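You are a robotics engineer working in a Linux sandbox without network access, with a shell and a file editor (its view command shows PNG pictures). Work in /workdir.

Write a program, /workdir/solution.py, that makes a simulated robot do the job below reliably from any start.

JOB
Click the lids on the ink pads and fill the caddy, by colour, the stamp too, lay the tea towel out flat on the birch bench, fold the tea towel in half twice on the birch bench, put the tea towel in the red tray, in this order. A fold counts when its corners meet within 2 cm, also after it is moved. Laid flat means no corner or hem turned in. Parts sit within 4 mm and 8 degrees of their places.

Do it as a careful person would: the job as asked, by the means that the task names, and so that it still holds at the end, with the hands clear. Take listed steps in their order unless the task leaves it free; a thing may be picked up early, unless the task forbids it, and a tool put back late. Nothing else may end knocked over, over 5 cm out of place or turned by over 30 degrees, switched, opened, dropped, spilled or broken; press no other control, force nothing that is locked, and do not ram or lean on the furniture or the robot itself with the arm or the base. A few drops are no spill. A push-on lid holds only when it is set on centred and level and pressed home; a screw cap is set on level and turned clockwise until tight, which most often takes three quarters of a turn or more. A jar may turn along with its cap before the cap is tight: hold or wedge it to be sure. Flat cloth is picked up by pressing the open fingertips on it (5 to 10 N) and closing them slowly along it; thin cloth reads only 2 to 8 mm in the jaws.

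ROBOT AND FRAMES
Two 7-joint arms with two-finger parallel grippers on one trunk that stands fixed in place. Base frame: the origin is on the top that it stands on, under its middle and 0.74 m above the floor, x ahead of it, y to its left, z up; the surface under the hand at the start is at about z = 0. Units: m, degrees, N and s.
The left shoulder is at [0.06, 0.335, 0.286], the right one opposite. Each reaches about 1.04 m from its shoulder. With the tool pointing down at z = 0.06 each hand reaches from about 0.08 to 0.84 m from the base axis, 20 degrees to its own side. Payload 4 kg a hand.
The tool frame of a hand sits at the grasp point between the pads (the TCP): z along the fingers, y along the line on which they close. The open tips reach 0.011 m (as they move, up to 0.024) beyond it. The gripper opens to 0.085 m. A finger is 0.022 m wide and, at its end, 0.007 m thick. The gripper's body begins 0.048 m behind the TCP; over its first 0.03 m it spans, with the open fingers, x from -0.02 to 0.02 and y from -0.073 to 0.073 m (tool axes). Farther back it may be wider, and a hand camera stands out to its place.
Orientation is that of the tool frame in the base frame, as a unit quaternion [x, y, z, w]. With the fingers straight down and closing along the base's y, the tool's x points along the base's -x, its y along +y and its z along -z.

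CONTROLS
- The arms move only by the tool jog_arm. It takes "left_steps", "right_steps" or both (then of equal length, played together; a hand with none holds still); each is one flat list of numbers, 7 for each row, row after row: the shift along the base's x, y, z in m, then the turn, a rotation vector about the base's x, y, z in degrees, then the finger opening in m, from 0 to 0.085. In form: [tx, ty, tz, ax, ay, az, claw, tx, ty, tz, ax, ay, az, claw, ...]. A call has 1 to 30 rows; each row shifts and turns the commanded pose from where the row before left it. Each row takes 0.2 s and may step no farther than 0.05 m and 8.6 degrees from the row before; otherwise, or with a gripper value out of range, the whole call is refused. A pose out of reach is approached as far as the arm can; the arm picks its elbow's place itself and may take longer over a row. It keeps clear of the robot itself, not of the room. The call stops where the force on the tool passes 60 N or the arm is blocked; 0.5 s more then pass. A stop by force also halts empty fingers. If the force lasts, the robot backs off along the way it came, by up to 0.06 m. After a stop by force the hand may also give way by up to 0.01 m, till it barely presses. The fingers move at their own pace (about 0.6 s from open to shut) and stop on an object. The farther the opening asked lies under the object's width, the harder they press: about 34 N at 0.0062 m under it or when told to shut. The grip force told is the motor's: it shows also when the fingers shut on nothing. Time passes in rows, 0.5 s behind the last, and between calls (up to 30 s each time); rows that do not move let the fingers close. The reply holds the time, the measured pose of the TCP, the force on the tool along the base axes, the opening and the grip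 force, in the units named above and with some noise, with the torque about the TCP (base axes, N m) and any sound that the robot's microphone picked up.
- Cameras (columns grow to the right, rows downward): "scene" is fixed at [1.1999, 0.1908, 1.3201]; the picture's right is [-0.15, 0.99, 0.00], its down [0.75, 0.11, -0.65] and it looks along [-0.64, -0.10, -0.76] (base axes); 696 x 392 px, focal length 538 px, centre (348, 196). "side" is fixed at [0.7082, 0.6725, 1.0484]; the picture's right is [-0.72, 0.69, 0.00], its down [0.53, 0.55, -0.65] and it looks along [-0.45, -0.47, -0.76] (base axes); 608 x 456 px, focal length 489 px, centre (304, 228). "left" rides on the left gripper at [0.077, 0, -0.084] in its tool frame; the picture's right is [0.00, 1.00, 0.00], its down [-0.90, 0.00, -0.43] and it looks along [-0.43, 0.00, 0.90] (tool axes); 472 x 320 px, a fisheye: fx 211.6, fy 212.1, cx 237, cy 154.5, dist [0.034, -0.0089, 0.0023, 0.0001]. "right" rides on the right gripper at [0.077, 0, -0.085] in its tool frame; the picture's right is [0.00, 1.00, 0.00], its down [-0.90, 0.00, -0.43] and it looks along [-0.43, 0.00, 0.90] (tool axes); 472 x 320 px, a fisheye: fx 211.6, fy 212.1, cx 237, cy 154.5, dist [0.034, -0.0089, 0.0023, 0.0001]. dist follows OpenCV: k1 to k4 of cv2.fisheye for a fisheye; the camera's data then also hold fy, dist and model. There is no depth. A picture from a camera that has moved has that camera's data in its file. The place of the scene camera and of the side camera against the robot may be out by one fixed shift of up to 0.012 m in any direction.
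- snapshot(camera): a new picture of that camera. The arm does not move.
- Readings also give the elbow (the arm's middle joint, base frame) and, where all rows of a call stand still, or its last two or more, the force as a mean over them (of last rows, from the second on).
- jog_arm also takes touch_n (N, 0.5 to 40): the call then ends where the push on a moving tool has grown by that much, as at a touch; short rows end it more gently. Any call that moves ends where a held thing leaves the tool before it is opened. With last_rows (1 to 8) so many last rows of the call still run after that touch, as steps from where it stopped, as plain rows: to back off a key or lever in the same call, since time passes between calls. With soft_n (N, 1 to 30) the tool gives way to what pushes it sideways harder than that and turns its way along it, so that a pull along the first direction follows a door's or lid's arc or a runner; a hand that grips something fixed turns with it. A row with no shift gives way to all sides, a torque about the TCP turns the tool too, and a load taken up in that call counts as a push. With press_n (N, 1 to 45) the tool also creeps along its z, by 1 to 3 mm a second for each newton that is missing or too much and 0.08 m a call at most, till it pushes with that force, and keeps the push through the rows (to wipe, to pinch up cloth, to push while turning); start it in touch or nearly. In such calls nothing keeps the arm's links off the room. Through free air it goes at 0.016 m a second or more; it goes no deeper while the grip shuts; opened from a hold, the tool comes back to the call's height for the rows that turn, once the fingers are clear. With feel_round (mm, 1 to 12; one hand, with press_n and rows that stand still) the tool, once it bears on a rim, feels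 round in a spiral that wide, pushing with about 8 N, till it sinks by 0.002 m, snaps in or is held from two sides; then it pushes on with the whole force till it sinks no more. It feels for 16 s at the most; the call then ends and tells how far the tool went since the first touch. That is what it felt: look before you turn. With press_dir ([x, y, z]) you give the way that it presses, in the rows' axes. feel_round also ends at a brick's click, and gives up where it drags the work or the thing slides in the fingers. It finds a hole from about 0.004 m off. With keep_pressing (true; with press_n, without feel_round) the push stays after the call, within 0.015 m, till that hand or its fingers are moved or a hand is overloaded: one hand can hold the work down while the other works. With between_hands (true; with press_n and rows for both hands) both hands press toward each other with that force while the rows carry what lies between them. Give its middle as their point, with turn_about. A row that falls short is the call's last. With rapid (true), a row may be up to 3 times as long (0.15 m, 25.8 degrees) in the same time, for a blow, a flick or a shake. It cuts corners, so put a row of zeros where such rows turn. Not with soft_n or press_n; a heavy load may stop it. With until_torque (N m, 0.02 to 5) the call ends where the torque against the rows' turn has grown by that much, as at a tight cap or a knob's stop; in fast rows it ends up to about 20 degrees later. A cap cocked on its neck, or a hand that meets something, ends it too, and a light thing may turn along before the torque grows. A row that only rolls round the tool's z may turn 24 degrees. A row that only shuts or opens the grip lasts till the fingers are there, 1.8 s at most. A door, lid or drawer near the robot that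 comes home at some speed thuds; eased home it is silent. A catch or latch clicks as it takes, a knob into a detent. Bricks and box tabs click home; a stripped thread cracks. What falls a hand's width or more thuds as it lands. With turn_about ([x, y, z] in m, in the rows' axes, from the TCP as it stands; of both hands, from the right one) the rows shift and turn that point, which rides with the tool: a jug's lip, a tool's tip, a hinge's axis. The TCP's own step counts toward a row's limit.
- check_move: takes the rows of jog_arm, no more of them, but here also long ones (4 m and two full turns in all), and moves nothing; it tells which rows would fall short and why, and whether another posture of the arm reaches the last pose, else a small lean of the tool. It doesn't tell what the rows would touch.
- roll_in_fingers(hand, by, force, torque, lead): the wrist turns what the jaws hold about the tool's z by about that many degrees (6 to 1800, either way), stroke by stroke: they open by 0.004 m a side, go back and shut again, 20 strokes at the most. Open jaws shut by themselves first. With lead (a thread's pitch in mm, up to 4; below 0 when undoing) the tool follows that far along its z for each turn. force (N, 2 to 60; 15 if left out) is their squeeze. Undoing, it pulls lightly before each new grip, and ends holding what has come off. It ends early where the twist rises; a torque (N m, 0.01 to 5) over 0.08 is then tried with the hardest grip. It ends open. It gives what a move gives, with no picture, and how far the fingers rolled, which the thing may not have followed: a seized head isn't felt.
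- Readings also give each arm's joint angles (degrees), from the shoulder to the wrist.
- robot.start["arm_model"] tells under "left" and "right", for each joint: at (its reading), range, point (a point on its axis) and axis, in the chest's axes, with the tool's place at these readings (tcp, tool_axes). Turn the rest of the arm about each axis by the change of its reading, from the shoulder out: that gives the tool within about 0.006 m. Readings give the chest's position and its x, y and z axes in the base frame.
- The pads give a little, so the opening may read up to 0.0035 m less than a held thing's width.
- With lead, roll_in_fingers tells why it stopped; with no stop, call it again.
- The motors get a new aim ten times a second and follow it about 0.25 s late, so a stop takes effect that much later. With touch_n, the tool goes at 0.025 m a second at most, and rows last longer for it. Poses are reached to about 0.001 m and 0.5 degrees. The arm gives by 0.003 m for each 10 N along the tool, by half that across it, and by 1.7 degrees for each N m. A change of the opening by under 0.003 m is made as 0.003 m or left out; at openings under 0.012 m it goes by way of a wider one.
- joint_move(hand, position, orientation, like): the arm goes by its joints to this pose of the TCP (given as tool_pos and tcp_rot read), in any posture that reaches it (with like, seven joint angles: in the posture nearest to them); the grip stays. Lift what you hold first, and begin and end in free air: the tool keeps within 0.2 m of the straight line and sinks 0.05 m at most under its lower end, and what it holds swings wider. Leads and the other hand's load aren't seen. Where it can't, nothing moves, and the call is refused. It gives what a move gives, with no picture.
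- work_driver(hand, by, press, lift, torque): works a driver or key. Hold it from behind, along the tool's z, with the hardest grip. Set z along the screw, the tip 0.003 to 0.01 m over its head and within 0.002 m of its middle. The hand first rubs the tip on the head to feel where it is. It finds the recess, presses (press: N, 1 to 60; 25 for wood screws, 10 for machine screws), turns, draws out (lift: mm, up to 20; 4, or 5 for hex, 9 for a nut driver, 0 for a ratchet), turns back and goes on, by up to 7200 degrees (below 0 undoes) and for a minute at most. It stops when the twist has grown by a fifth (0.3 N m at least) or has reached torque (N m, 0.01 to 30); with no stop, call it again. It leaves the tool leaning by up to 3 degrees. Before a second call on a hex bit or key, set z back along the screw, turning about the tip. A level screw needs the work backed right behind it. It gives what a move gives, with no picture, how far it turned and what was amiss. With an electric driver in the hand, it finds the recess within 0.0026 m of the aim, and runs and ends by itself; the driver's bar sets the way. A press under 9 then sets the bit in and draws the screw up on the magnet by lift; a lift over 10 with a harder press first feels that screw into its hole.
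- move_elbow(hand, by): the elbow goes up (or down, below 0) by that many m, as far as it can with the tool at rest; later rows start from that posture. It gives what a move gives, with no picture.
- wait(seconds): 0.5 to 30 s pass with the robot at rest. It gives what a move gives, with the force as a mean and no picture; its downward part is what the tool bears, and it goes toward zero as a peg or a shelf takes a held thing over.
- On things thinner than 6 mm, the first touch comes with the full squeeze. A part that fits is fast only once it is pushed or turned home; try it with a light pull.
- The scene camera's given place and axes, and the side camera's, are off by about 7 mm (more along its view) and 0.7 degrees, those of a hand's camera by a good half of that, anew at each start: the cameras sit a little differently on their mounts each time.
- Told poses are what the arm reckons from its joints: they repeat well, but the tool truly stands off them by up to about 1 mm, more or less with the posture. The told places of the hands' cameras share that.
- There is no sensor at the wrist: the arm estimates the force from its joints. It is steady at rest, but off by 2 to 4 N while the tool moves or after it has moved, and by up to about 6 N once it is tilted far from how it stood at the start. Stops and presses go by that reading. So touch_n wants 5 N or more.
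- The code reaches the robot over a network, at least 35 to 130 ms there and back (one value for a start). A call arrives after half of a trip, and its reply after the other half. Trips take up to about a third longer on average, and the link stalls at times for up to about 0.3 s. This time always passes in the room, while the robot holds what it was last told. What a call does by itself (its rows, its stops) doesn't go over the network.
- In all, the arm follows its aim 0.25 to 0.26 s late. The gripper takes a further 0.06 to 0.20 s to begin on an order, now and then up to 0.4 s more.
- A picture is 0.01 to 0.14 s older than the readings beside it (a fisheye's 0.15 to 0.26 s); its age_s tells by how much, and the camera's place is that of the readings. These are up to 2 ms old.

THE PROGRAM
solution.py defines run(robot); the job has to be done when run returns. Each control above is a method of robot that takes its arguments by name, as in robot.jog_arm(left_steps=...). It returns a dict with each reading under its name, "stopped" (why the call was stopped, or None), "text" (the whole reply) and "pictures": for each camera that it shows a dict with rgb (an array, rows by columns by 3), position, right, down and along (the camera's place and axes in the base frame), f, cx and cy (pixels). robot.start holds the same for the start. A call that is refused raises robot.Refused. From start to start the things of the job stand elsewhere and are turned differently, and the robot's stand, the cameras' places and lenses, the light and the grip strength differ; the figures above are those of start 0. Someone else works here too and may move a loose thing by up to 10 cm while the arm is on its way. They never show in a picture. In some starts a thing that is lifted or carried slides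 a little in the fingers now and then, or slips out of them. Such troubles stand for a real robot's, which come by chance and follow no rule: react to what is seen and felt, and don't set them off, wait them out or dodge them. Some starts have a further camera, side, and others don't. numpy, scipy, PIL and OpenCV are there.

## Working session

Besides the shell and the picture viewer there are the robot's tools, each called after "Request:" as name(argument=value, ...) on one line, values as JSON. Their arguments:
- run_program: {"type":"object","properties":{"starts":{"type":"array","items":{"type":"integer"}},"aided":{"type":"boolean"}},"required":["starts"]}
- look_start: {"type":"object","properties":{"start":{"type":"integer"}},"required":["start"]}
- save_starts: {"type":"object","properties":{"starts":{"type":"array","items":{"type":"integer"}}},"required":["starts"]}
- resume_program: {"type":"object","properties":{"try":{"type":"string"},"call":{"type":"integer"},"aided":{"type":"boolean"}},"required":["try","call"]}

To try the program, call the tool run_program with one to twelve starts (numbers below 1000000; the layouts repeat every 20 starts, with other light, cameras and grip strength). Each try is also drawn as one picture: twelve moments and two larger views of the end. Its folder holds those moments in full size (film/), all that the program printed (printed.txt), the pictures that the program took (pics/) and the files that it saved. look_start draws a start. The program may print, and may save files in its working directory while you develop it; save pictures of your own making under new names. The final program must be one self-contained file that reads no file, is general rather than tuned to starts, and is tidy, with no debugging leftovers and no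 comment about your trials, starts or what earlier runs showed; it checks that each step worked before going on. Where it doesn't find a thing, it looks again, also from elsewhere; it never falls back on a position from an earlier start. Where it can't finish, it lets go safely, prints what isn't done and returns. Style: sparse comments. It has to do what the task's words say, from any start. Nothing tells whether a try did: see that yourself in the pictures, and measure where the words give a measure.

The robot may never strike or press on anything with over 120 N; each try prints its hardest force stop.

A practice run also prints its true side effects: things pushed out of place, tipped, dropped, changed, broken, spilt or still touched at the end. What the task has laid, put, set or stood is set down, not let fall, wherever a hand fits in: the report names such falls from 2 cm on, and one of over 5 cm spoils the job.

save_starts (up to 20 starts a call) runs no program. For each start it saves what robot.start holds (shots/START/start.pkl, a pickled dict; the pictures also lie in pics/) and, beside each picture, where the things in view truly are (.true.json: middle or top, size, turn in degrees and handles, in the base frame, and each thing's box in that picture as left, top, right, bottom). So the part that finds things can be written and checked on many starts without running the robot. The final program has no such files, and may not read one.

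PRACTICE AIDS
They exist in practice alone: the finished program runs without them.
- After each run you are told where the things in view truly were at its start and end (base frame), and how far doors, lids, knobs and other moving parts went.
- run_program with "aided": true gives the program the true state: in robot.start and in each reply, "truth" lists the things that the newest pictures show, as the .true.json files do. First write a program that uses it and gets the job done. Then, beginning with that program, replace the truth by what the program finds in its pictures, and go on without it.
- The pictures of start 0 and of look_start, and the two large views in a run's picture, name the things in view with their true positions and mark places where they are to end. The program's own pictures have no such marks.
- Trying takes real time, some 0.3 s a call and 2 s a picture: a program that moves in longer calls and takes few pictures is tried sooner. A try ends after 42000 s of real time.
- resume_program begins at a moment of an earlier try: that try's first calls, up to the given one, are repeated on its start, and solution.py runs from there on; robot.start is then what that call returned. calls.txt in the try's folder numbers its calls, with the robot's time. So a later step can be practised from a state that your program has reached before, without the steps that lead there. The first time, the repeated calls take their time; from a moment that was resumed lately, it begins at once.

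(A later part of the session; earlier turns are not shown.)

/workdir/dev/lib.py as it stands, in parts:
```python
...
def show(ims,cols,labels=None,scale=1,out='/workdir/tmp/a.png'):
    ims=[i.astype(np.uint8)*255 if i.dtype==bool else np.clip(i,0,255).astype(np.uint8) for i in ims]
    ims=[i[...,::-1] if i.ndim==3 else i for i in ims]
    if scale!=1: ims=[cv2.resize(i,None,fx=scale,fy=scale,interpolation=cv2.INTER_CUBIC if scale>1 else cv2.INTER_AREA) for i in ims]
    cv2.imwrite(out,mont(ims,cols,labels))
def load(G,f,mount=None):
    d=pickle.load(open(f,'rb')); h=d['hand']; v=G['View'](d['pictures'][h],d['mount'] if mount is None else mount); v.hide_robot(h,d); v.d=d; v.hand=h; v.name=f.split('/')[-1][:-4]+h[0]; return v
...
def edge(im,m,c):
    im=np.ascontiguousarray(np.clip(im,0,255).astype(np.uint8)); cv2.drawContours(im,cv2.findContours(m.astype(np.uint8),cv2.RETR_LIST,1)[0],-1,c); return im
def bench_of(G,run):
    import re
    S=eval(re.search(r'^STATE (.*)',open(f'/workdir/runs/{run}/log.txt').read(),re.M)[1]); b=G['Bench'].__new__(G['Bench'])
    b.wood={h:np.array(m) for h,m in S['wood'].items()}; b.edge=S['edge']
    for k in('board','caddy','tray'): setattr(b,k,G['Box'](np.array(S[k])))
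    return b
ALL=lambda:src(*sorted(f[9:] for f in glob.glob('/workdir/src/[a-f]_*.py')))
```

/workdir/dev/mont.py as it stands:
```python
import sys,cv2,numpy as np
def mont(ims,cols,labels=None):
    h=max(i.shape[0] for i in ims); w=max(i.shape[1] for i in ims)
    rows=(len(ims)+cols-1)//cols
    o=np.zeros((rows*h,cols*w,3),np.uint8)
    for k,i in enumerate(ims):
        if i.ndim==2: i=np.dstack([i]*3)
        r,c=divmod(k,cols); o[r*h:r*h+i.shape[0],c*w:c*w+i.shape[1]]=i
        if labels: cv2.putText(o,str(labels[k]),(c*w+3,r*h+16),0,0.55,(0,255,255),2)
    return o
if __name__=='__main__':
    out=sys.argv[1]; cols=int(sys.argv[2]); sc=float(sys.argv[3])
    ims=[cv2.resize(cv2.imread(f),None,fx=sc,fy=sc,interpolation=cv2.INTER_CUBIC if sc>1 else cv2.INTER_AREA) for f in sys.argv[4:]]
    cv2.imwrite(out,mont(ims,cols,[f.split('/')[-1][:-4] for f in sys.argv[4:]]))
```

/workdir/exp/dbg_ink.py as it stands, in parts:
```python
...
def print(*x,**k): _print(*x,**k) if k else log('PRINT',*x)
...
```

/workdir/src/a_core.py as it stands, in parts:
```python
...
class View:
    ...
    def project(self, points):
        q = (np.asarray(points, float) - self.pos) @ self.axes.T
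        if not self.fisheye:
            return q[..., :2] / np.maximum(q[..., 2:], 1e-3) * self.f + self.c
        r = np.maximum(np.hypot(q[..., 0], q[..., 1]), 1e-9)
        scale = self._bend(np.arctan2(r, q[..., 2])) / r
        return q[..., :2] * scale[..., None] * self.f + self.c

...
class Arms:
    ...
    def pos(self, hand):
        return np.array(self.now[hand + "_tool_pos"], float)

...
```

```bash
cd /workdir && cat src/d_ink.py; cat exp/dbg.py exp/dbg_ink.py exp/dbg_towel.py exp/r_all.py exp/res.py exp/r_ff.py bt.sh; cat dev/s.py dev/pl.py dev/lib.py dev/tl.sh
```

```text
# ---------------------------------------------------------------- lids, pads and stamp

LID_SEAT = 0.02             # a lid's rim above the foot of its pad
CARRY_HEIGHT = 0.064        # of the lowest point, clear of the stamp
GRIPS = {"lid": (0.037, 0.0025), "pad": (0.036, 0.007), "capped": (0.037, 0.013), "stamp": (0.025, 0.025)}


class InkJob:
    def __init__(self, arms, bench):
        if bench.board is None:
            raise Trouble("the ink board is not in sight")
        self.arms, self.bench = arms, bench
        self.hand = "left" if bench.board.centre[1] > 0 else "right"
        self.parts, self.wells, self.filled = [], [], set()
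        self.surveys = 0
        self.held = None

    # Looking

    def pictures(self, hand, stations):
        """stations: the camera ahead of and inward of the board's middle, its height, yaw and lean."""
        views = []
        self.arms.claw[hand] = OPEN
        for ahead, inward, height, yaw, lean in stations:
            xy = self.bench.board.centre + [ahead, -SIDE[self.hand] * inward]
            self.arms.go({hand: [lens_pose(xy, height, down(SIDE[hand] * yaw, lean))]}, settle=1)
            views.append(self.arms.look(hand))
        return views

    def calibrate(self):
        """Find how each hand camera sits on its mount, from several views of the parts."""
        tours = {OTHER[self.hand]: [(-0.065, 0.1, 0.3, 0, 10), (-0.015, 0.04, 0.23, 90, 30),
                                    (0.065, 0.09, 0.24, 180, 5), (0.005, 0.12, 0.19, 225, -10)],
                 self.hand: [(-0.055, 0.1, 0.24, 90, -5), (0.075, 0.0, 0.25, 190, -5),
                             (0.035, -0.04, 0.21, 45, 20), (-0.055, 0.0, 0.34, 20, 10)]}
        for hand, stations in tours.items():
            self.bench.park(OTHER[hand])
            views, wood = self.pictures(hand, stations), self.bench.wood[hand]
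            mount = rough_mount(views, wood, self.bench.board.centre)
            self.bench.see_board(hand, max(views, key=lambda v: v.pos[2]))
            found = find_parts(views, wood, self.bench.board)
            level = [p for p in found if p.kind != "well" and self.bench.board.depth(p.xy) > 0.007]
            level += self.wells_among(found)
            for part in level:
                part.pose[2:] = CADDY_TOP if part.kind == "well" else BOARD_TOP, 0, 0
            self.arms.mount[hand] = fit(views, level, 2, (3, 2), mount) if len(level) > 4 else mount
        self.wells = self.wells_among(found)

    def wells_among(self, parts):
        wells = [p for p in parts if p.kind == "well" and self.bench.board.margins(p.xy).max() > 0
                 and self.bench.board.depth(p.xy) > -0.13 and abs(p.foot[2] - CADDY_TOP) < 0.012]
        return list({w.colour: w for w in reversed(wells)}.values())

    def find_wells(self):
        middle = np.mean([w.xy for w in self.wells] or [self.bench.board.centre], axis=0)
        ahead, inward = (middle - self.bench.board.centre) * [1, -SIDE[self.hand]]
        for height in (0.24, 0.28, 0.21):
            views = self.pictures(self.hand, [(ahead + 0.04, inward + s, height, 25, 25) for s in (-0.04, 0.04)])
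            wells = self.wells_among(find_parts(views, self.bench.wood[self.hand], self.bench.board))
            if len(wells) < len(COLOURS):
                continue
            plan = Plan(views[0], np.mean([w.xy for w in wells], axis=0), 0.1, CADDY_TOP, 0.001)
            radius = np.hypot(*(np.indices((51, 51)) - 25))
            outer, inner = np.abs(radius - 21.5) < 1.5, np.abs(radius - 16.5) < 1.5
            rims = cv2.filter2D(np.log(plan.rgb.mean(-1) + 10), -1, outer / outer.sum() - inner / inner.sum())
            rims[grown(~plan.clear, 25)] = 0
            apart = np.min([np.linalg.norm(plan.xy - w.xy, axis=-1) for w in wells], axis=0)
            rims[(apart < 0.045) | (Box(np.array([w.xy for w in wells])).depth(plan.xy) < -0.02)] = 0
            wells.append(Part("well", "plain", at(plan.xy.reshape(-1, 2)[np.argmax(rims)], CADDY_TOP)))
            for well in wells:
                well.pose[2] = CADDY_TOP
            fit(views, wells, 2)
            if wells[-1].score > 0.4:
                self.wells = wells
                self.bench.caddy = Box(np.array([w.xy for w in wells]))
                return
        raise Trouble("the caddy's five wells were not found")

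    def survey(self):
        """Find all loose parts anew, each time from somewhere a little else."""
        self.surveys += 1
        dx, dy = min(0.01 * self.surveys, 0.07) * heading(137.0 * self.surveys)
        views = self.pictures(self.hand, [(x + dx, y + dy, z, yaw, lean) for x, y, z, yaw, lean in (
            (-0.12, 0.0, 0.27, 25, 20), (-0.03, 0.09, 0.28, 80, 5), (0.08, -0.04, 0.28, 80, 15), (-0.02, -0.09, 0.26, 30, 0))])
        if self.surveys > 1:
            self.follow_caddy(find_parts(views, self.bench.wood[self.hand], self.bench.board))
        found = find_parts(views, self.bench.wood[self.hand], self.bench.board, self.wells)
        self.filled |= {p.colour for p in found if p.sunk}
        self.parts = [p for p in found if p.kind != "well"
                      and all(norm(p.xy - w.xy) > 0.015 for w in self.wells if w.colour in self.filled)]
        for colour in COLOURS:
            own = [p for p in self.parts if p.colour == colour]
            if colour in self.filled or sorted(p.kind for p in own) not in (["lid", "pad"], ["capped"]):
                for part in own[:3]:
                    self.inspect(part)
        self.filled -= {p.colour for p in self.parts if p.kind != "lid" and p.score > 0.55}

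    def follow_caddy(self, parts):
        """The caddy is loose: move the wells to where their colours now show in the same pattern."""
        old, fits = np.array([complex(*w.xy) for w in self.wells]), []
        for trio in map(list, itertools.combinations(range(len(COLOURS)), 3)):
            seen = [[complex(*p.xy) for p in parts if p.colour == self.wells[k].colour] for k in trio]
            pattern = old - old[trio].mean()
            for new in itertools.product(*seen):
                places = np.mean(new) + pattern * np.exp(1j * np.angle(np.vdot(pattern[trio], new)))
                fits += [places] * int(np.abs(places[trio] - new).max() < 0.002)
        if fits and np.abs(np.median(fits, axis=0) - old).max() > 0.003:
            for well, place in zip(self.wells, np.median(fits, axis=0)):
                well.pose[:2] = place.real, place.imag
            self.bench.caddy = Box(np.array([w.xy for w in self.wells]))

    def inspect(self, part):
        """Tell a doubtful part by its height, from two slanting views."""
        ahead, inward = (part.xy - self.bench.board.centre) * [1, -SIDE[self.hand]]
        views = self.pictures(self.hand, [(ahead - 0.03, inward + s, 0.19, 0, 15) for s in (-0.13, 0.13)])
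        found = find_parts(views, self.bench.wood[self.hand], self.bench.board, self.wells)
        self.parts.remove(part)
        self.parts += [p for p in found if p.colour == part.colour and norm(p.xy - part.xy) < 0.02
                       and p.kind != "well" and not p.sunk]

    def on_edge(self, part):
        return -0.021 < self.bench.board.depth(part.xy) < 0.007

    def the(self, kind, colour):
        return next((p for p in self.parts if (p.kind, p.colour) == (kind, colour)), None)

    def check(self, part, rotation):
        """Hover beside the part and take its place once more."""
        z = CARRY_HEIGHT + (TIP if self.held is None else -rotation.apply(self.held[1])[2])
        lens, sight = rotation.apply(LENS), rotation.apply([-0.25, 0.0, 1.0])
        aside = lens + sight * (part.foot[2] + part.height - z - lens[2]) / sight[2]
        self.travel(at(part.xy - aside[:2], z), rotation)
        view, before = self.arms.look(self.hand), part.xy.copy()
        fit([view], [part], 2, (7, 4, 2))
        top = view.project(part.place(np.array([[[x, y, part.height] for x in (-0.01, 0, 0.01) for y in (-0.01, 0, 0.01)]])))
        tinted = part.colour == "plain" or sample(paints(view.rgb, self.bench.wood[self.hand])[part.colour], top).mean() > 0.1
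        if part.score < (0.6 if part.kind == "well" else 0.27) or norm(part.xy - before) > 0.007 or not tinted:
            raise Trouble(f"the {part.colour} {part.kind} is not where it was")
        return view

    # Handling

    def travel(self, position, rotation):
        """In an arc, since a leaning hand dips as it turns."""
        start = self.arms.aim[self.hand][0]
        above = [(at(p, max(p[2], CARRY_HEIGHT + 0.07)), r) for p, r in ((start, None), (position, rotation))]
        self.arms.go({self.hand: above + [(position, rotation)]}, settle=1)

    def room(self, xy, yaw, width, skip):
        """Free space round the open fingers."""
        frame = np.array([heading(yaw), heading(yaw + 90)])
        others = [(p.xy, 0.02) for p in self.parts if p not in skip]
        outside = all(norm(w.xy - xy) > 0.03 for w in self.wells)
        others += [(w.xy, 0.032 if outside else 0.02) for w in self.wells if norm(w.xy - xy) > 0.03]
        return min(norm(np.maximum(np.abs(frame @ (p - xy)) - [0.012, width / 2 + 0.018], 0)) - r for p, r in others)

    def best_turn(self, part, foot, lean, skip, along=None):
        """The handiest orientation with this lean for the part standing at foot, or None."""
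        options = []
        for yaw in range(-180, 180, 10):
            rotation = down(yaw, lean)
            if reachable(self.hand, *tip_pose(foot, foot[2] + 0.01, rotation)):
                cost = abs(wrap(yaw - SIDE[self.hand] * 30)) / 90 - 400 * min(self.room(foot[:2], yaw, GRIPS[part.kind][0], skip), 0.01)
                options.append((cost + (0 if along is None else 3 * abs(heading(yaw) @ along)), yaw))
        return down(min(options)[1], lean) if options else None

    def turns(self, part, foot, skip=()):
        board = self.bench.board
        along = board.axes[np.argmax(board.margins(part.xy))] if self.on_edge(part) else None
        for lean in (0, 10, 20, 28):
            take = self.best_turn(part, part.foot, lean, [part], along)
            give = self.best_turn(part, foot, lean, [part, *skip])
            if take is not None and give is not None:
                return take, give
        raise Trouble(f"the {part.colour} {part.kind} is out of reach")

    def pick(self, part, rotation):
        arms, hand = self.arms, self.hand
        width, height = GRIPS[part.kind]
        arms.claw[hand] = width + 0.016
        self.check(part, rotation)
        ground = BOARD_TOP if self.on_edge(part) else part.foot[2]
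        foot = at(part.place(UP * (height + 0.005)), ground)
        position, _ = tip_pose(foot, ground + height - 0.001 + 0.011 * norm(rotation.apply(UP)[:2]), rotation)
        arms.follow({hand: [(at(position, arms.aim[hand][0][2]), rotation), (position + UP * 0.025, None)]}, settle=1)
        if arms.move(hand, position, rotation, touch_n=9, speed=0.025)["stopped"] or norm(arms.pos(hand) - position) > 0.003:
            raise Trouble(f"the fingers did not get round the {part.colour} {part.kind}")
        arms.grip(hand, width - 0.009, hold=1)
        if abs(arms.gap(hand) - width + 0.001) > 0.004:
            arms.grip(hand, width + 0.016)
            raise Trouble(f"the {part.colour} {part.kind} is not in the fingers")
        offset = arms.rot(hand).inv().apply(foot - arms.pos(hand)) * [1, 0, 1]
        self.held = part, offset
        arms.shift(hand, UP * (CARRY_HEIGHT - ground), speed=0.15)
        self.still_held()

    def still_held(self):
        part = self.held[0]
        if self.arms.gap(self.hand) < GRIPS[part.kind][0] - 0.006:
            self.held = None
            raise Trouble(f"the {part.colour} {part.kind} slipped out of the fingers")

    def held_foot(self):
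        return self.arms.pos(self.hand) + self.arms.rot(self.hand).apply(self.held[1])

    def check_hold(self, view):
        self.still_held()
        part = Part(self.held[0].kind, self.held[0].colour, self.held_foot())
        fit([view], [part], 2, (9, 5, 3))
        if norm(part.foot - self.held_foot()) > (0.003 if part.score > 0.62 else 0.006):
            raise Trouble(f"the {part.colour} {part.kind} slid in the fingers")

    def lower(self, foot, rotation, slow):
        """Bring the held part down on foot, the last stretch by touch; tells how far above it stopped."""
        arms, hand = self.arms, self.hand
        position = foot - rotation.apply(self.held[1])
        if norm((position - arms.pos(hand))[:2]) > 0.07 or (rotation * arms.rot(hand).inv()).magnitude() > 0.3:
            self.travel(at(position, arms.aim[hand][0][2]), rotation)
        arms.move(hand, at(position, arms.aim[hand][0][2]), rotation, speed=0.12)
        arms.move(hand, position + UP * slow, rotation, speed=0.1, settle=1)
        self.still_held()
        arms.move(hand, position - UP * 0.0015, rotation, touch_n=7, speed=0.01)
        return self.held_foot()[2] - foot[2]

    def press(self, force, rows=4, **options):
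        still = [np.r_[np.zeros(6), self.arms.claw[self.hand]]] * rows
        return self.arms.rows({self.hand: still}, press_n=force, press_dir=[0, 0, -1], **options)

    def rise(self):
        position = self.arms.aim[self.hand][0]
        self.arms.move(self.hand, at(position, max(position[2], CARRY_HEIGHT + TIP)), speed=0.15)

    def let_go(self):
        arms, hand = self.arms, self.hand
        if arms.force(hand)[2] > 6:
            arms.shift(hand, UP * 0.0003 * (arms.force(hand)[2] - 3))
        arms.grip(hand, GRIPS[self.held[0].kind][0] + 0.012)
        self.held = None
        self.rise()

    def free_spot(self, part):
        board = self.bench.board
        spots = board.centre + np.dstack(np.meshgrid(*[np.arange(-0.3, 0.3, 0.005)] * 2)).reshape(-1, 2)
        depth = board.depth(spots)
        room = np.min([np.linalg.norm(spots - p.xy, axis=1) for p in self.parts if p is not part]
                      + [np.linalg.norm(spots - w.xy, axis=1) - 0.02 for w in self.wells], axis=0)
        merit = np.minimum(room, 0.065) - 0.05 * np.linalg.norm(spots - part.xy, axis=1) - 0.01 * (depth < 0)
        merit -= (depth > -0.035) & (depth < 0.022) | (depth < -0.05) | (spots[:, 0] > board.corners()[:, 0].max())
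        merit -= np.linalg.norm(spots - SHOULDER[self.hand][:2], axis=1) < 0.28
        best = np.argmax(merit)
        return at(spots[best], BOARD_TOP * (depth[best] > 0))

    def set_level(self, part):
        spot = self.free_spot(part)
        take, give = self.turns(part, spot)
        self.pick(part, take)
        self.lower(spot, give, 0.016)
        self.let_go()
        part.pose[:] = *spot, 0, 0

    def put_down(self):
        if self.held is not None:
            part, spot = self.held[0], self.free_spot(self.held[0])
            lean = norm(yaw_and_tilt(self.arms.aim[self.hand][1])[1])
            try:
                self.arms.shift(self.hand, UP * max(0.0, CARRY_HEIGHT - self.held_foot()[2]))
                turn = self.best_turn(part, spot, lean, [part])
< truncated lines 270-316 >
...l, p) for p in self.parts if p is self.the(p.kind, p.colour)
                  and p.colour not in self.filled and (self.on_edge(p) or norm(p.tilt) > 8)]
        pairs = [(self.the("lid", c), self.the("pad", c)) for c in COLOURS if c not in self.filled]
        lids = [(self.cap, lid, pad) for lid, pad in pairs if lid and pad]
        loose = [(self.the("stamp" if w.colour == "plain" else "capped", w.colour), w) for w in self.wells]
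        return tilted or lids or [(self.stow, p, w) for p, w in loose if p and w.colour not in self.filled]

    def run(self):
        for _ in range(16):
            self.survey()
            if len(self.filled) == len(self.wells):
                return
            try:
                for step, *things in self.next_steps():
                    step(*things)
            except Trouble as trouble:
                print(f"Trying again: {trouble}.")
                self.put_down()
        raise Trouble("wells still empty: " + ", ".join(w.colour for w in self.wells if w.colour not in self.filled))

import pickle as _pk, time as _tm
_T0=_tm.time()
def log(*x):
    with np.printoptions(precision=4,suppress=True,linewidth=200), open('log.txt','a') as f: print(*[round(float(v),4) if isinstance(v,(float,np.floating)) else v for v in x],file=f)
def brief(a,h,tag=''):
    log(tag,h,'t',a.now['clock'],'rt %.0f'%(_tm.time()-_T0),a.now[h+'_tool_pos'],'F',a.now[h+'_ft_force'],'gap',a.gap(h),a.now[h+'_grasp_force'],'j',a.now[h+'_joint angles'])
def truth(a,name):
    return [t for t in a.now.get('truth',[]) if t['name']==name]
_N=[0]; _C=[0]
def film(a,tag,cams=('scene',)):
    for c in cams:
        v=a.call('snapshot',camera=c)['pictures'][c]; _N[0]+=1
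        cv2.imwrite('f%03d_%s.jpg'%(_N[0],tag),v['rgb'][...,::-1])
    t=truth(a,'tea towel')
    if t: log('  TOWEL',tag,'call',_C[0],(np.array(t[0]['own_corners'])*1000).round().astype(int).tolist(),t[0].get('lies_open'),t[0].get('top_z'),{k:v for k,v in t[0].items() if k not in('name','centre','corners','top_z','own_corners','lies_open')})
    return np.array(t[0]['own_corners']) if t else None
_call=Arms.call
def _logged(self,name,**args):
    e0=name=='move_elbow' and (self.now[args['hand']+'_elbow'],self.now['clock']); r=_call(self,name,**args); _C[0]+=1
    if e0: log(' elbow',_C[0],args['hand'][0],round(args['by'],3),np.round(e0[0],2),np.round(r[args['hand']+'_elbow'],2),round(r['clock']-e0[1],1))
    if name!='snapshot':
        extra=[l[:170] for l in r['text'].split('\n') if not l.startswith(('left_','right_','chest','clock','taken','left joints allow','right joints allow')) and 'by as much as was asked' not in l]
        if extra: log('   !!',_C[0],r['clock'],name,extra)
    elif args['camera'] in HANDS:
        _pk.dump(dict(self.now,hand=args['camera'],mount=self.mount[args['camera']]),open('v%04d.pkl'%_C[0],'wb'))
    return r
Arms.call=_logged
_track=Arms._track
def _tr(self,hand,rows,lost):
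    p=self.aim[hand][0]+np.sum(np.array(rows)[:,:3],0); _track(self,hand,rows,lost); m=self.pos(hand)-p
    if not lost and norm(m)>0.004: log('   miss',_C[0],hand,np.round(m*1000).tolist(),self.force(hand))
Arms._track=_tr

_print=print
def print(*x,**k): _print(*x,**k) if k else log('PRINT',*x)
def _near(a,xy,names=('round ink pad','ink pad lid','star stamp')):
    return [(t['name'][-3:],(np.round((np.array(t['centre'])[:2]-xy[:2])*1000,1)).tolist(),t['foot_top_z'],t['tilt']) for t in a.now.get('truth',[]) if t['name'] in names and norm(np.array(t['centre'])[:2]-xy[:2])<0.02]
def _wrap(cls,name,after):
    f=getattr(cls,name)
    def g(self,*x,**k):
        r=None
        try: r=f(self,*x,**k); return r
        finally: after(self,r,*x)
    setattr(cls,name,g)
_fit=fit; _LAST=[]
def fit(views,parts,*x):
    r=_fit(views,parts,*x); _LAST.append(parts[0]); del _LAST[:-5]; return r
_wrap(InkJob,'calibrate',lambda s,r:log('mount',{h:np.round(m,4).tolist() for h,m in s.arms.mount.items()},'board',s.bench.board.centre,s.bench.board.half,'edge',s.bench.edge,'tray',s.bench.tray and (s.bench.tray.centre,s.bench.tray.half),s.bench.wood))
_wrap(InkJob,'find_wells',lambda s,r:log('wells',[(w.colour[0],np.round(w.xy*1000,1).tolist(),round(w.score,2)) for w in s.wells]))
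_wrap(InkJob,'survey',lambda s,r:log('SURVEY',_C[0],s.arms.now['clock'],' '.join('%s.%s%s:%.2f'%(p.colour[0],p.kind,'*'*int(s.on_edge(p)),p.score) for p in s.parts),''.join(c[0] for c in s.filled)))
_wrap(InkJob,'inspect',lambda s,r,p:log('INSPECT',p.colour,p.kind,[(q.kind,round(q.score,2)) for q in s.parts if norm(q.xy-p.xy)<0.02]))
_wrap(InkJob,'check',lambda s,r,p,rot:log(' check',p.colour,p.kind,'%.2f'%p.score,_near(s.arms,p.xy)))
_wrap(InkJob,'check_hold',lambda s,r,v:s.held and log('  hold %.2f'%_LAST[-1].score,np.round((_LAST[-1].xy-s.held_foot()[:2])*1000,1),_near(s.arms,s.held_foot())[:1]))
_wrap(InkJob,'lower',lambda s,r,f,*x:s.held and log('  lower',np.round((s.held_foot()-f)*1000,1),s.arms.force(s.hand),s.arms.gap(s.hand)))
_wrap(InkJob,'press',lambda s,r,f,*x:log('  press',f,s.held_foot() if s.held else s.arms.pos(s.hand),s.arms.force(s.hand)))

def towel(a,tag):
    t=truth(a,'tea towel')
    log(tag,'c',_C[0],'t',a.now['clock'],*([(np.array(t[0]['own_corners'])*1000).round().astype(int).tolist(),t[0].get('lies_open'),t[0].get('top_z')] if t else []))
_cloth_in=cloth_in; _PL=[]
def cloth_in(plan,*x):
    _PL.append(plan); return _cloth_in(plan,*x)
def _drawn(s,r,bench,views,*x):
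    P=_PL[-len(views):]; del _PL[:]
    k=np.argmin([np.linalg.norm(p.xy-v.pos[:2],axis=-1)+~p.clear for p,v in zip(P,views)],0)
    im=np.ascontiguousarray(np.choose(k[...,None],[p.rgb for p in P]).astype(np.uint8)[...,::-1])
    if getattr(s,'mask',None) is not None: cv2.drawContours(im,cv2.findContours(np.uint8(s.mask),0,1)[0],-1,(255,0,255))
    for t in truth(bench.arms,'tea towel'):
        for i,c in enumerate(t['own_corners']):
            u=tuple(int(q) for q in ((np.array(c[:2])-P[0].origin)/P[0].step)[::-1]); cv2.circle(im,u,3,(0,0,0)); cv2.putText(im,str(i),(u[0]+5,u[1]),0,0.5,(0,0,0))
    cv2.imwrite('f%04d_plan.jpg'%_C[0],im); towel(bench.arms,' see')
_wrap(Cloth,'__init__',_drawn)
def scene(a,tag):
    v=a.call('snapshot',camera='scene')['pictures']['scene']; cv2.imwrite('f%04d_%s.jpg'%(_C[0],tag),v['rgb'][-360:,80:613,::-1]); towel(a,' '+tag)
_wrap(TowelJob,'pinch',lambda s,r,g,*x:log(' pinch c',_C[0],[(h[0],np.round(p*1000).tolist(),round(yaw_and_tilt(q)[0]),round(o*1000),s.arms.gap(h)) for h,(p,q,o) in g.items()]))
_wrap(TowelJob,'stretch',lambda s,r,m:(log(' stretch',r,[s.arms.gap(h) for h in HANDS],s.arms.force('left')),))
def wrist(a,tag,hands=HANDS):
    cv2.imwrite('f%04d_%s.jpg'%(_C[0]+1,tag),np.uint8(np.hstack([a.look(h).rgb[:,106:366,::-1] for h in hands])))
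def report(c):
    try: log('SHAPE area %.3f'%(c.area/TOWEL.prod()),np.round(c.box.half*2000),[(np.round(p*1000).tolist(),round(m*1000)) for p,m in map(c.corner,QUADRANTS)])
    except Trouble as e: log('SHAPE',e)
    return c
_rel=TowelJob.release
def _release(s,hands,*x):
    if len(hands)==2: log('   tips',[np.round(s.tips(h)*1000).tolist() for h in HANDS])
    _rel(s,hands,*x)
TowelJob.release=_release
def begin(robot):
    a=Arms(robot); b=Bench(a); i=InkJob(a,b); i.calibrate(); i.find_wells(); state(a,b); return a,b,TowelJob(a,b)
def state(a,b):
    log('STATE',repr(dict(mount={h:m.tolist() for h,m in a.mount.items()},wood={h:m.tolist() for h,m in b.wood.items()},edge=float(b.edge),**{k:getattr(b,k).corners().tolist() for k in('board','caddy','tray')})))
_cf=TowelJob.check_fold
def _check_fold(s,c,size):
    report(c)
    try: log('  SIDES',np.round((c.shape()[0]-np.repeat(size,2))*1000,1),round(c.shape()[1]*1000,1),round(c.area/size.prod(),3))
    except Trouble: pass
    return _cf(s,c,size)
TowelJob.check_fold=_check_fold
_wrap(TowelJob,'survey',lambda s,r:log('EDGE',s.bench.edge,'tray',s.bench.tray.centre,s.bench.tray.half))

_wrap(InkJob,'find_wells',lambda s,r:s.bench.caddy and state(s.arms,s.bench))
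_wrap(InkJob,'run',lambda s,r:log('INKDONE',_C[0],s.arms.now['clock'],'snaps',s.arms.snaps,'rt %.0f'%(_tm.time()-_T0)))
_wrap(TowelJob,'spread',lambda s,r:log('SPREAD',r is not None,_C[0],s.arms.now['clock']))
_wrap(Cloth,'shape',lambda s,r:r and log('  shape',np.round(r[0]*1000),round(r[1]*1000,1),round(s.area/TOWEL.prod(),3)))
_pd=TowelJob.put_down
def _put_down(s):
    scene(s.arms,'trouble')
    if _tm.time()-_T0>LIMIT: raise Trouble('debug time limit')
    _pd(s)
TowelJob.put_down=_put_down
LIMIT=3600

def restore(robot,S):
    a=Arms(robot); b=Bench.__new__(Bench); b.arms=a
    a.mount={h:np.array(m) for h,m in S['mount'].items()}; b.wood={h:np.array(m) for h,m in S['wood'].items()}; b.edge=S['edge'] if S['edge']>0.5601 else 0.565
    for k in('board','caddy','tray'): setattr(b,k,Box(np.array(S[k])))
    t=TowelJob(a,b); t.holding={h for h in HANDS if a.claw[h]==0 and a.gap(h)>0.0007}
    log('STATE',repr(S)); _C[0]=CALL
    return a,b,t

_follow=Arms.follow; TR=[0]
def _fol(s,p,**o):
    r=_follow(s,p,**o)
    if TR[0]: scene(s,'sub'); log('     ',[np.round((s.pos(h)+s.rot(h).apply([0,-SIDE[h]*s.gap(h)/2,finger_reach(s.gap(h))]))*1000).tolist() for h in HANDS])
    return r
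Arms.follow=_fol
def smooth(self, cloth, quadrants):
    paths = {}
    for hand, quadrant in zip(HANDS, quadrants):
        corner, outward = cloth.corner(quadrant)[0], unit(quadrant @ cloth.box.axes)
        paths[hand] = []
        for along, z in ((-0.055, 0.04), (-0.05, 0.004), (0.008, 0.0035), (0.008, 0.04)):
            spot = corner + outward * along
            yaw = min((bearing(outward) + k for k in (0, 90, 180, 270)), key=lambda y: abs(wrap(y - SIDE[hand] * 120)))
            _, rotation = eased(hand, *tip_pose(spot, z, down(yaw)))
            paths[hand].append(tip_pose(spot, z + np.abs(rotation.as_matrix()[2, :2]) @ [0.011, 0.007], rotation))
    self.arms.claw = dict.fromkeys(HANDS, 0.0)
    self.carry({h: p[:1] for h, p in paths.items()})
    self.carry({h: p[1:] for h, p in paths.items()}, speed=0.06)
def run(robot):
    a,b,t=restore(robot,STATE)
    try:
        t.survey()
        c=t.overview(t.spot(0.235))
        so=t.slide_out
        def slide(c):
            r=so(c); log('sides',r); scene(a,'slid'); TR[0]=1; return r
        t.slide_out=slide
        ho=t.hang_over_edge
        def hang(s): TR[0]=0; ho(s)
        t.hang_over_edge=hang
        c=report(t.turn_over(c))
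        smooth(t,c,QUADRANTS[:2]); scene(a,'far'); smooth(t,c,QUADRANTS[[3,2]]); c=report(t.overview(t.spot(0.235)))
    except Trouble as e: log('TROUBLE',e); scene(a,'trouble')
#!/bin/bash
cd /workdir; ./b.sh src/[a-f]_*.py exp/dbg.py exp/dbg_ink.py exp/dbg_towel.py "$@"
# s.py RUN [starts...]: short story
import sys,glob,re,numpy as np,itertools
for d in sorted(glob.glob(f'runs/{sys.argv[1]}_start*')):
    if len(sys.argv)>2 and d.split('start')[1] not in sys.argv[2:]: continue
    out=[];tr=None;last=None
    for l in open(d+'/log.txt'):
        l=l.rstrip().replace('np.float64','')
        m=re.match(r' see c (\d+) t \S+(?: (\[\[.*\]\]) (\S+))?',l)
        if m: c=int(m[1]); tr=m[2] and (np.array(eval(m[2])),m[3])
        elif l.startswith(' stretch'): out.append('st'+l.split()[1][1:5])
        elif l.startswith('PRINT'): out.append(re.sub('PRINT (Starting on the tea towel again|Trying again)',lambda m:'*'*(1+len(m[0])//25),l).replace('the tea towel','T')[:80])
        elif l.startswith('INKDONE'): out.append('INK c%s rt%s'%(l.split()[1],l.split()[-1]))
        elif l.startswith('  shape') and c!=last:
            last=c; a=float(l.split()[-1]); s=re.sub(r'\. ?\]',']',l[8:].replace('. ',' '))
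            if tr:
                P=tr[0]; D=np.linalg.norm(P[:,None]-P,axis=-1)
                s+=' (T %s z%d)'%(tr[1],P[:,2].max()) if a>0.6 else ' (T %d)'%(np.sort(D,1)[:,1].max() if a>0.35 else D.max())
            out.append(f'c{c}'+s)
        elif l.startswith('  LOWER'): out.append('LOW %.0f %.0f'%tuple(1000*float(x) for x in l.split()[-2:]))
        elif l.startswith('TRAY'): out.append('TRAY '+' '.join(x[:5] for x in re.findall(r'-?\d+\.\d+',l)))
        elif l.startswith('   !!'):
            n=l.split()[1]; items=[x for x in eval(l[l.index('['):]) if not re.match('heard|stops so far|the right tool went',x) and not ('left the tool' in x and 'row 1 ' in x)]
            if items: out.append('!'+n+' '+items[0].replace(' hand out of reach, approached as far as the arm can',' OOR')[:70])
    print('==',d[5:],'|'.join(out))
# pl.py cols scale run:call ... or run:a-b
import sys,glob,cv2; sys.path.insert(0,'dev'); from mont import mont
ims=[];lab=[];run=sys.argv[3]
for a in sys.argv[4:]:
    s,c=a.split(':'); lo,hi=(c.split('-')*2)[:2]
    for f in sorted(glob.glob(f'runs/{run}_start{s}/f0*.jpg')):
        n=int(f.split('/')[-1][1:5])
        if int(lo)<=n<=int(hi): ims.append(cv2.resize(cv2.imread(f),None,fx=float(sys.argv[2]),fy=float(sys.argv[2]),interpolation=cv2.INTER_AREA)); lab.append(f'{s}:{n}')
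cv2.imwrite('tmp/a.png',mont(ims,int(sys.argv[1]),lab))
import sys,json,glob,pickle,cv2,numpy as np
sys.path.insert(0,'/workdir/dev')
from mont import mont
np.set_printoptions(precision=4,suppress=True,linewidth=200)
def src(*fs):
    g={}
    exec(compile(''.join(open('/workdir/'+f).read() for f in fs),'src','exec'),g); return g
def pic(path):
    d=json.load(open(path[:-4]+'.json')); d['rgb']=cv2.imread(path)[...,::-1]; return d
def true(path): return json.load(open(path[:-4]+'.true.json'))['things']
def show(ims,cols,labels=None,scale=1,out='/workdir/tmp/a.png'):
    ims=[i.astype(np.uint8)*255 if i.dtype==bool else np.clip(i,0,255).astype(np.uint8) for i in ims]
    ims=[i[...,::-1] if i.ndim==3 else i for i in ims]
    if scale!=1: ims=[cv2.resize(i,None,fx=scale,fy=scale,interpolation=cv2.INTER_CUBIC if scale>1 else cv2.INTER_AREA) for i in ims]
    cv2.imwrite(out,mont(ims,cols,labels))
def load(G,f,mount=None):
    d=pickle.load(open(f,'rb')); h=d['hand']; v=G['View'](d['pictures'][h],d['mount'] if mount is None else mount); v.hide_robot(h,d); v.d=d; v.hand=h; v.name=f.split('/')[-1][:-4]+h[0]; return v
def views(G,run): return [load(G,f) for f in sorted(glob.glob(f'/workdir/runs/{run}/v*.pkl'))]
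def edge(im,m,c):
    im=np.ascontiguousarray(np.clip(im,0,255).astype(np.uint8)); cv2.drawContours(im,cv2.findContours(m.astype(np.uint8),cv2.RETR_LIST,1)[0],-1,c); return im
def bench_of(G,run):
    import re
    S=eval(re.search(r'^STATE (.*)',open(f'/workdir/runs/{run}/log.txt').read(),re.M)[1]); b=G['Bench'].__new__(G['Bench'])
    b.wood={h:np.array(m) for h,m in S['wood'].items()}; b.edge=S['edge']
    for k in('board','caddy','tray'): setattr(b,k,G['Box'](np.array(S[k])))
    return b
ALL=lambda:src(*sorted(f[9:] for f in glob.glob('/workdir/src/[a-f]_*.py')))
#!/bin/bash
# towel log of a run dir, without the see lines unless $2
cd /workdir; echo "== $1"; grep -vE "^(mount|wells|STATE|SURVEY| check|  hold|  lower|  press|   miss)" runs/$1/log.txt | grep -vE "^ ${2:-see} " | sed 's/, /,/g' | cut -c1-${3:-170}
```

```bash
cd /workdir && sed -n 262,322p src/d_ink.py; ls runs/053_start25 | head -5; ls runs/053_start25 | wc -l; nproc; free -g; df -h /workdir | tail -1
```

```text
    def put_down(self):
        if self.held is not None:
            part, spot = self.held[0], self.free_spot(self.held[0])
            lean = norm(yaw_and_tilt(self.arms.aim[self.hand][1])[1])
            try:
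                self.arms.shift(self.hand, UP * max(0.0, CARRY_HEIGHT - self.held_foot()[2]))
                turn = self.best_turn(part, spot, lean, [part])
                self.lower(spot, self.arms.aim[self.hand][1] if turn is None else turn, 0.02)
                self.let_go()
            except Trouble:
                self.held = None
        self.rise()

    def cap(self, lid, pad):
        arms, hand = self.arms, self.hand
        take, give = self.turns(lid, pad.foot + UP * LID_SEAT, [pad])
        self.pick(lid, take)
        self.check_hold(self.check(pad, give))
        seat, snaps = pad.foot + UP * LID_SEAT, arms.snaps
        if self.lower(seat, give, 0.012) > 0.005:
            self.press(12, feel_round=4)
        if self.held_foot()[2] - seat[2] > 0.005:
            raise Trouble(f"the {lid.colour} lid did not go over its pad")
        if arms.snaps == snaps:
            self.press(20)
        self.let_go()
        self.parts.remove(lid)
        for force in (30, 45):
            if arms.snaps == snaps:
                arms.claw[hand] = 0.008
                top = tip_pose(seat, seat[2] + lid.height + 0.004, give)
                arms.move(hand, top[0] + UP * 0.02, give)
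                arms.move(hand, *top, speed=0.04)
                self.press(force, rows=8)
                self.rise()

    def stow(self, part, well):
        floor = well.foot - UP * WELL_DEPTH
        take, give = self.turns(part, floor)
        self.pick(part, take)
        self.check_hold(self.check(well, give))
        floor = well.foot - UP * WELL_DEPTH
        if self.lower(floor, give, WELL_DEPTH + 0.005) > 0.003:
            self.press(9, feel_round=4)
        if self.held_foot()[2] - floor[2] > 0.003:
            raise Trouble(f"the {part.colour} {part.kind} did not go into its well")
        self.let_go()
        self.parts.remove(part)
        self.filled.add(well.colour)

    # The job

    def next_steps(self):
        tilted = [(self.set_level, p) for p in self.parts if p is self.the(p.kind, p.colour)
                  and p.colour not in self.filled and (self.on_edge(p) or norm(p.tilt) > 8)]
        pairs = [(self.the("lid", c), self.the("pad", c)) for c in COLOURS if c not in self.filled]
        lids = [(self.cap, lid, pad) for lid, pad in pairs if lid and pad]
        loose = [(self.the("stamp" if w.colour == "plain" else "capped", w.colour), w) for w in self.wells]
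        return tilted or lids or [(self.stow, p, w) for p, w in loose if p and w.colour not in self.filled]

calls.txt
film.png
log.txt
printed.txt
solution.py
139
2
               total        used        free      shared  buff/cache   available
Mem:               3           0           3           0           0           3
Swap:              0           0           0
/dev/vda        252G  3.1G   79G   4% /
```

```bash
cd /workdir && python3 dev/s.py 053 | cut -c1-1800
```

```text
== 053_start20 *: the blue lid is not in the fingers.|INK c230 rt441|st.476|st.527|st.278|c304[435 393 331 323] 2.7 0.859 (T 0.86 z22)|c332[435 432 332 337] 0.2 1.009 (T 1.0 z12)|c347[437 443 160 171] 3.8 0.509 (T 14)|LOW 166 5|c367[219 216 166 178] 6.1 0.258 (T 22)|TRAY 221.0 175.7 0.119 0.023|INK c396 rt1702|PRINT The caddy is filled and T lies folded in the tray.
== 053_start24 INK c224 rt485|st.459|st.419|st.421|st.406|st.452|st.484|st.241|!346 right OOR: row 24 (row 24: joint 1, 4 at its end (1 is at the shoulder|!347 right OOR: row 1|!351 right OOR: row 1|c364[433 428 235 232] 3.9 0.687 (T 0.7 z15)|c391[425 439 248 225] 6.1 0.718 (T 0.72 z2)|c417[424 425 269 252] 2.1 0.771 (T 0.78 z10)|c443[404 443 238 271] 24.4 0.725 (T 0.72 z12)|**: T does not lie flat.|st.524|st.300|c532[417 432 333 328] 3.7 0.96 (T 0.96 z4)|c559[434 430 330 337] 1.1 0.996 (T 0.99 z5)|c575[438 441 161 163] 2.1 0.509 (T 8)|LOW 290 0|LOW 288 0|LOW 288 0|**: the layers of T have shifted.|st.522|st.299|c662[420 426 335 326] 4.2 0.955 (T 0.95 z5)|c690[437 433 335 335] 2.7 1.005 (T 0.99 z10)|c707[436 444 162 164] 2.4 0.507 (T 12)|**: the corners of T do not meet.|PRINT Not done: T is not folded in the tray (debug time limit).
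== 053_start25 *: the plain stamp is not in the fingers.|INK c393 rt741|PRINT Not done: the caddy is not filled and T is not spread, folded or in the tr
== 053_start27 INK c219 rt438|st.447|st.457|st.524|st.295|c311[435 422 292 314] 10.5 0.875 (T 0.88 z15)|c339[424 423 301 304] 5.3 0.876 (T 0.9 z11)|c365[430 437 300 306] 4.6 0.909 (T 0.91 z19)|c391[432 412 302 297] 1.5 0.874 (T 0.9 z8)|**: T does not lie flat.|st.507|!450 stopped in row 8 (right hand): the held thing left the tool; the comma|**: T is not in the fingers.|st.389|st.416|st.523|st.259|c545[434 426 326 335] 12.4 0.983 (T 0.98 z17)|c573[433 429 337 332] 12.0 1.0 (T 0.99 z8)|c601[437 437 333 330] 2.2 1.007 (T 1.0 z17)|c617[438 438 165 165] 4.0 0.508 (T 22)|LOW 164 0|c641[221 218 171 170] 4.1 0.261 (T 18)|TRAY 219.8 172.9 0.117 0.016|!671 right OOR: row 5 (row 5: joint 1, 7 at its end (1 is at the shoulder);|INK c679 rt4147|PRINT The caddy is filled and T lies folded in the tray.
== 053_start30 !168 stopped in row 4 (right hand): it sank and bears again, or is held fro|INK c233 rt463|st.408|st.418|st.414|st.452|st.510|st.285|c352[404 430 324 339] 7.0 0.961 (T 0.96 z24)|c380[421 414 334 335] 3.0 0.971 (T 1.0 z5)|**: a corner of T is hidden.|st.428|st.463|st.524|st.265|c494[436 397 335 292] 2.4 0.889 (T 0.89 z13)|c523[430 437 336 330] 4.4 1.004 (T 1.0 z1)|c539[436 439 162 166] 2.8 0.501 (T 10)|LOW 164 1|c559[215 211 169 169] 1.8 0.254 (T 14)|TRAY 215.6 173.9 0.138 0.008|INK c588 rt3664|PRINT The caddy is filled and T lies folded in the tray.
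== 053_start31 INK c238 rt477|st.401|st.388|st.442|st.473|st.523|st.290|c360[432 427 335 330] 2.7 0.989 (T 0.98 z18)|c374[436 440 162 163] 4.7 0.499 (T 18)|LOW 164 3|c395[219 213 168 168] 2.3 0.255 (T 16)|TRAY 218.9 174.0 0.111 0.018|INK c426 rt2408|PRINT The caddy is filled and T lies folded in the tray.
== 053_start33 INK c231 rt430|st.525|st.294|c289[436 427 334 334] 9.3 0.982 (T 0.99 z12)|c318[435 430 338 319] 4.2 0.986 (T 0.98 z4)|c345[435 438 332 334] 4.9 1.009 (T 0.98 z6)|c361[439 443 163 165] 4.0 0.509 (T 7)|LOW 170 6|LOW 166 5|c386[219 220 166 170] 2.9 0.259 (T 14)|TRAY 172.5 0.132 0.022|INK c415 rt1931|PRINT The caddy is filled and T lies folded in the tray.
== 053_start36 *: the orange well is not where it was.|INK c274 rt540|st.355|st.348|st.422|st.326|st.508|st.304|c393[430 431 334 335] 6.9 0.987 (T 0.99 z11)|c421[433 434 336 330] 4.6 1.013 (T 1.0 z15)|c436[438 444 162 164] 4.6 0.508 (T 17)|**: the corners of T do not meet.|st.458|st.525|st.316|c512[435 432 335 334] 4.7 0.985 (T 0.99 z11)|c528[440 442 163 164] 2.1 0.507 (T 29)|LOW 159 -1|LOW 159 -1|c557[229 220 177 171] 12.7 0.272 (T 25)|**: the corners of T do not meet.|*: T is not in sight.|*: T is not in sight.|st.351|st.454|st.433|st.397|st.386|st.524|!703 stopped in row 6 (right hand): the held thing left the tool; the comma|**: T is not in the fingers.|PRINT Not done: T is not folded in the tray (debug time limit).
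== 053_start38 *: the fingers did not get round the red lid.|INK c258 rt666|st.524|st.296|c319[393 430 329 328] 2.6 0.891 (T 0.89 z10)|c347[432 434 334 330] 2.8 0.993 (T 0.98 z10)|c364[439 439 163 165] 2.6 0.507 (T 13)|LOW 163 5|c388[222 217 167 171] 4.2 0.262 (T 12)|TRAY 0.122 0.020|INK c425 rt2040|PRINT The caddy is filled and T lies folded in the tray.
== 053_start39 INK c227 rt456|st.437|st.478|st.455|st.523|st.304|**: a corner of T is hidden.|st.511|st.299|c385[433 425 287 302] 3.2 0.873 (T 0.86 z21)|**: a corner of T is hidden.|st.526|st.308|c479[426 431 334 330] 0.2 0.971 (T 0.96 z19)|**: a corner of T is hidden.|st.462|st.461|st.473|st.525|st.293|c606[433 414 337 323] 3.2 0.959 (T 0.95 z6)|c634[431 430 330 338] 1.8 0.996 (T 0.98 z12)|c649[440 438 161 167] 5.7 0.508 (T 10)|LOW 166 2|c668[217 213 168 169] 3.2 0.256 (T 14)|TRAY 221.5 174.1 0.126 0.011|INK c703 rt4248|PRINT The caddy is filled and T lies folded in the tray.
```

```bash
cd /workdir && cat > tmp/t1.py <<'E'
import sys; sys.path.insert(0,'dev')
from lib import *
G=ALL(); run='053_start25'; b=bench_of(G,run)
fs=sorted(glob.glob(f'runs/{run}/v*.pkl'))
ims=[];lab=[]
for f in fs[:40]+fs[-12:]:
    v=load(G,f)
    u=v.project(np.array([0.504,-0.378,0.018]))
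    x,y=np.int32(u)
    if not(25<x<447 and 25<y<295) or not v.clear[y,x]: continue
    ch=G['chroma'](v.rgb)-b.wood[v.hand]
    ub=np.int32(v.project(np.array([0.47,-0.378,0.006])))
    print(v.name,v.pos.round(2),ch[y-2:y+3,x-2:x+3].mean((0,1)).round(2),v.rgb[y,x])
    m=G['paints'](v.rgb,b.wood[v.hand])
    im=edge(edge(v.rgb,m['orange'],(255,0,255)),m['plain'],(0,0,255))
    ims.append(im[y-25:y+25,x-25:x+25]); lab.append(v.name)
show(ims,8,lab,3)
E
python3 tmp/t1.py; grep -E "^(SURVEY|INSPECT|PRINT|mount)" runs/053_start25/log.txt | head -12 | cut -c1-250
```

```text
v0002l [0.25 0.21 0.5 ] [0.02 0.01] [218. 163. 111.]
v0003r [ 0.25 -0.21  0.5 ] [-0.02 -0.01] [255. 212. 159.]
v0008l [ 0.4  -0.27  0.23] [0.03 0.03] [241. 190. 133.]
v0010l [ 0.48 -0.22  0.24] [-0.07 -0.1 ] [223. 199. 159.]
v0012l [ 0.42 -0.19  0.19] [-0.03 -0.05] [235. 201. 155.]
v0015r [ 0.36 -0.22  0.24] [-0.17 -0.05] [254. 245. 188.]
v0019r [ 0.45 -0.36  0.21] [0.11 0.11] [246. 177. 115.]
v0021r [ 0.36 -0.31  0.34] [-0.03 -0.01] [255. 213. 158.]
v0029r [ 0.38 -0.22  0.28] [-0.11 -0.06] [255. 231. 181.]
v0031r [ 0.49 -0.35  0.28] [-0.09  0.02] [255. 225. 161.]
v0033r [ 0.39 -0.4   0.26] [-0.04  0.04] [255. 214. 150.]
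v0043r [ 0.49 -0.44  0.19] [0.08 0.14] [254. 189. 119.]
v0045r [ 0.49 -0.18  0.19] [0.01 0.04] [255. 205. 146.]
v0051r [ 0.49 -0.17  0.17] [0.13 0.03] [255. 182. 133.]
v0078r [ 0.39 -0.25  0.28] [-0.14 -0.06] [255. 238. 186.]
v0080r [ 0.5  -0.38  0.28] [0.02 0.08] [255. 202. 135.]
v0082r [ 0.4  -0.43  0.26] [0.01 0.05] [255. 203. 140.]
v0092r [ 0.49 -0.44  0.19] [0.03 0.13] [255. 199. 126.]
v0094r [ 0.49 -0.18  0.19] [0.13 0.05] [247. 175. 123.]
v0100r [ 0.46 -0.22  0.17] [ 0.13 -0.02] [254. 181. 139.]
v0115r [ 0.32 -0.3   0.17] [-0.06  0.05] [255. 219. 150.]
v0121r [ 0.49 -0.29  0.17] [-0.11 -0.1 ] [255. 230. 186.]
v0134r [ 0.39 -0.39  0.17] [0.   0.09] [253. 202. 134.]
v0371r [ 0.28 -0.38  0.27] [-0.07  0.08] [255. 220. 147.]
v0373r [ 0.37 -0.3   0.28] [-0.06 -0.02] [255. 219. 163.]
v0375r [ 0.48 -0.42  0.28] [0.04 0.05] [252. 194. 134.]
v0377r [ 0.38 -0.47  0.26] [0.03 0.07] [255. 200. 136.]
v0383r [ 0.36 -0.28  0.27] [-0.08 -0.01] [255. 222. 164.]
v0385r [ 0.45 -0.19  0.28] [-0.15 -0.1 ] [255. 245. 201.]
v0387r [ 0.56 -0.32  0.28] [-0.03  0.07] [255. 211. 144.]
v0389r [ 0.46 -0.37  0.26] [0.03 0.02] [255. 199. 143.]
mount {'left': [-0.0012, 0.0006, -0.0036, 0.0008, 0.0036, -0.0048], 'right': [0.0013, -0.0008, 0.0045, 0.0021, -0.0014, 0.0032]} board [ 0.418 -0.316] [0.104 0.106] edge 0.566 tray (array([0.3257, 0.3249]), array([0.1389, 0.1138])) {'left': array([0.
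INSPECT green lid [('lid', 0.68)]
INSPECT green lid [('pad', 0.62)]
INSPECT orange pad [('pad', 0.72)]
SURVEY 49 93.9 r.lid*:0.83 b.pad*:0.83 r.pad:0.83 b.lid:0.79 p.stamp:0.72 g.lid:0.68 g.pad:0.62 o.pad:0.72 
INSPECT green lid [('lid', 0.64)]
INSPECT green lid [('pad', 0.59)]
INSPECT orange pad [('pad', 0.67)]
SURVEY 98 188.8 r.pad:0.86 b.pad:0.79 b.lid:0.78 r.lid:0.76 p.stamp:0.74 p.stamp:0.48 g.lid:0.64 g.pad:0.59 o.pad:0.67 
INSPECT orange pad [('pad', 0.67)]
SURVEY 163 283.6 b.capped:0.85 r.capped:0.82 p.stamp:0.79 g.capped*:0.61 p.stamp:0.52 o.pad:0.67 
INSPECT orange pad [('pad', 0.72)]
```

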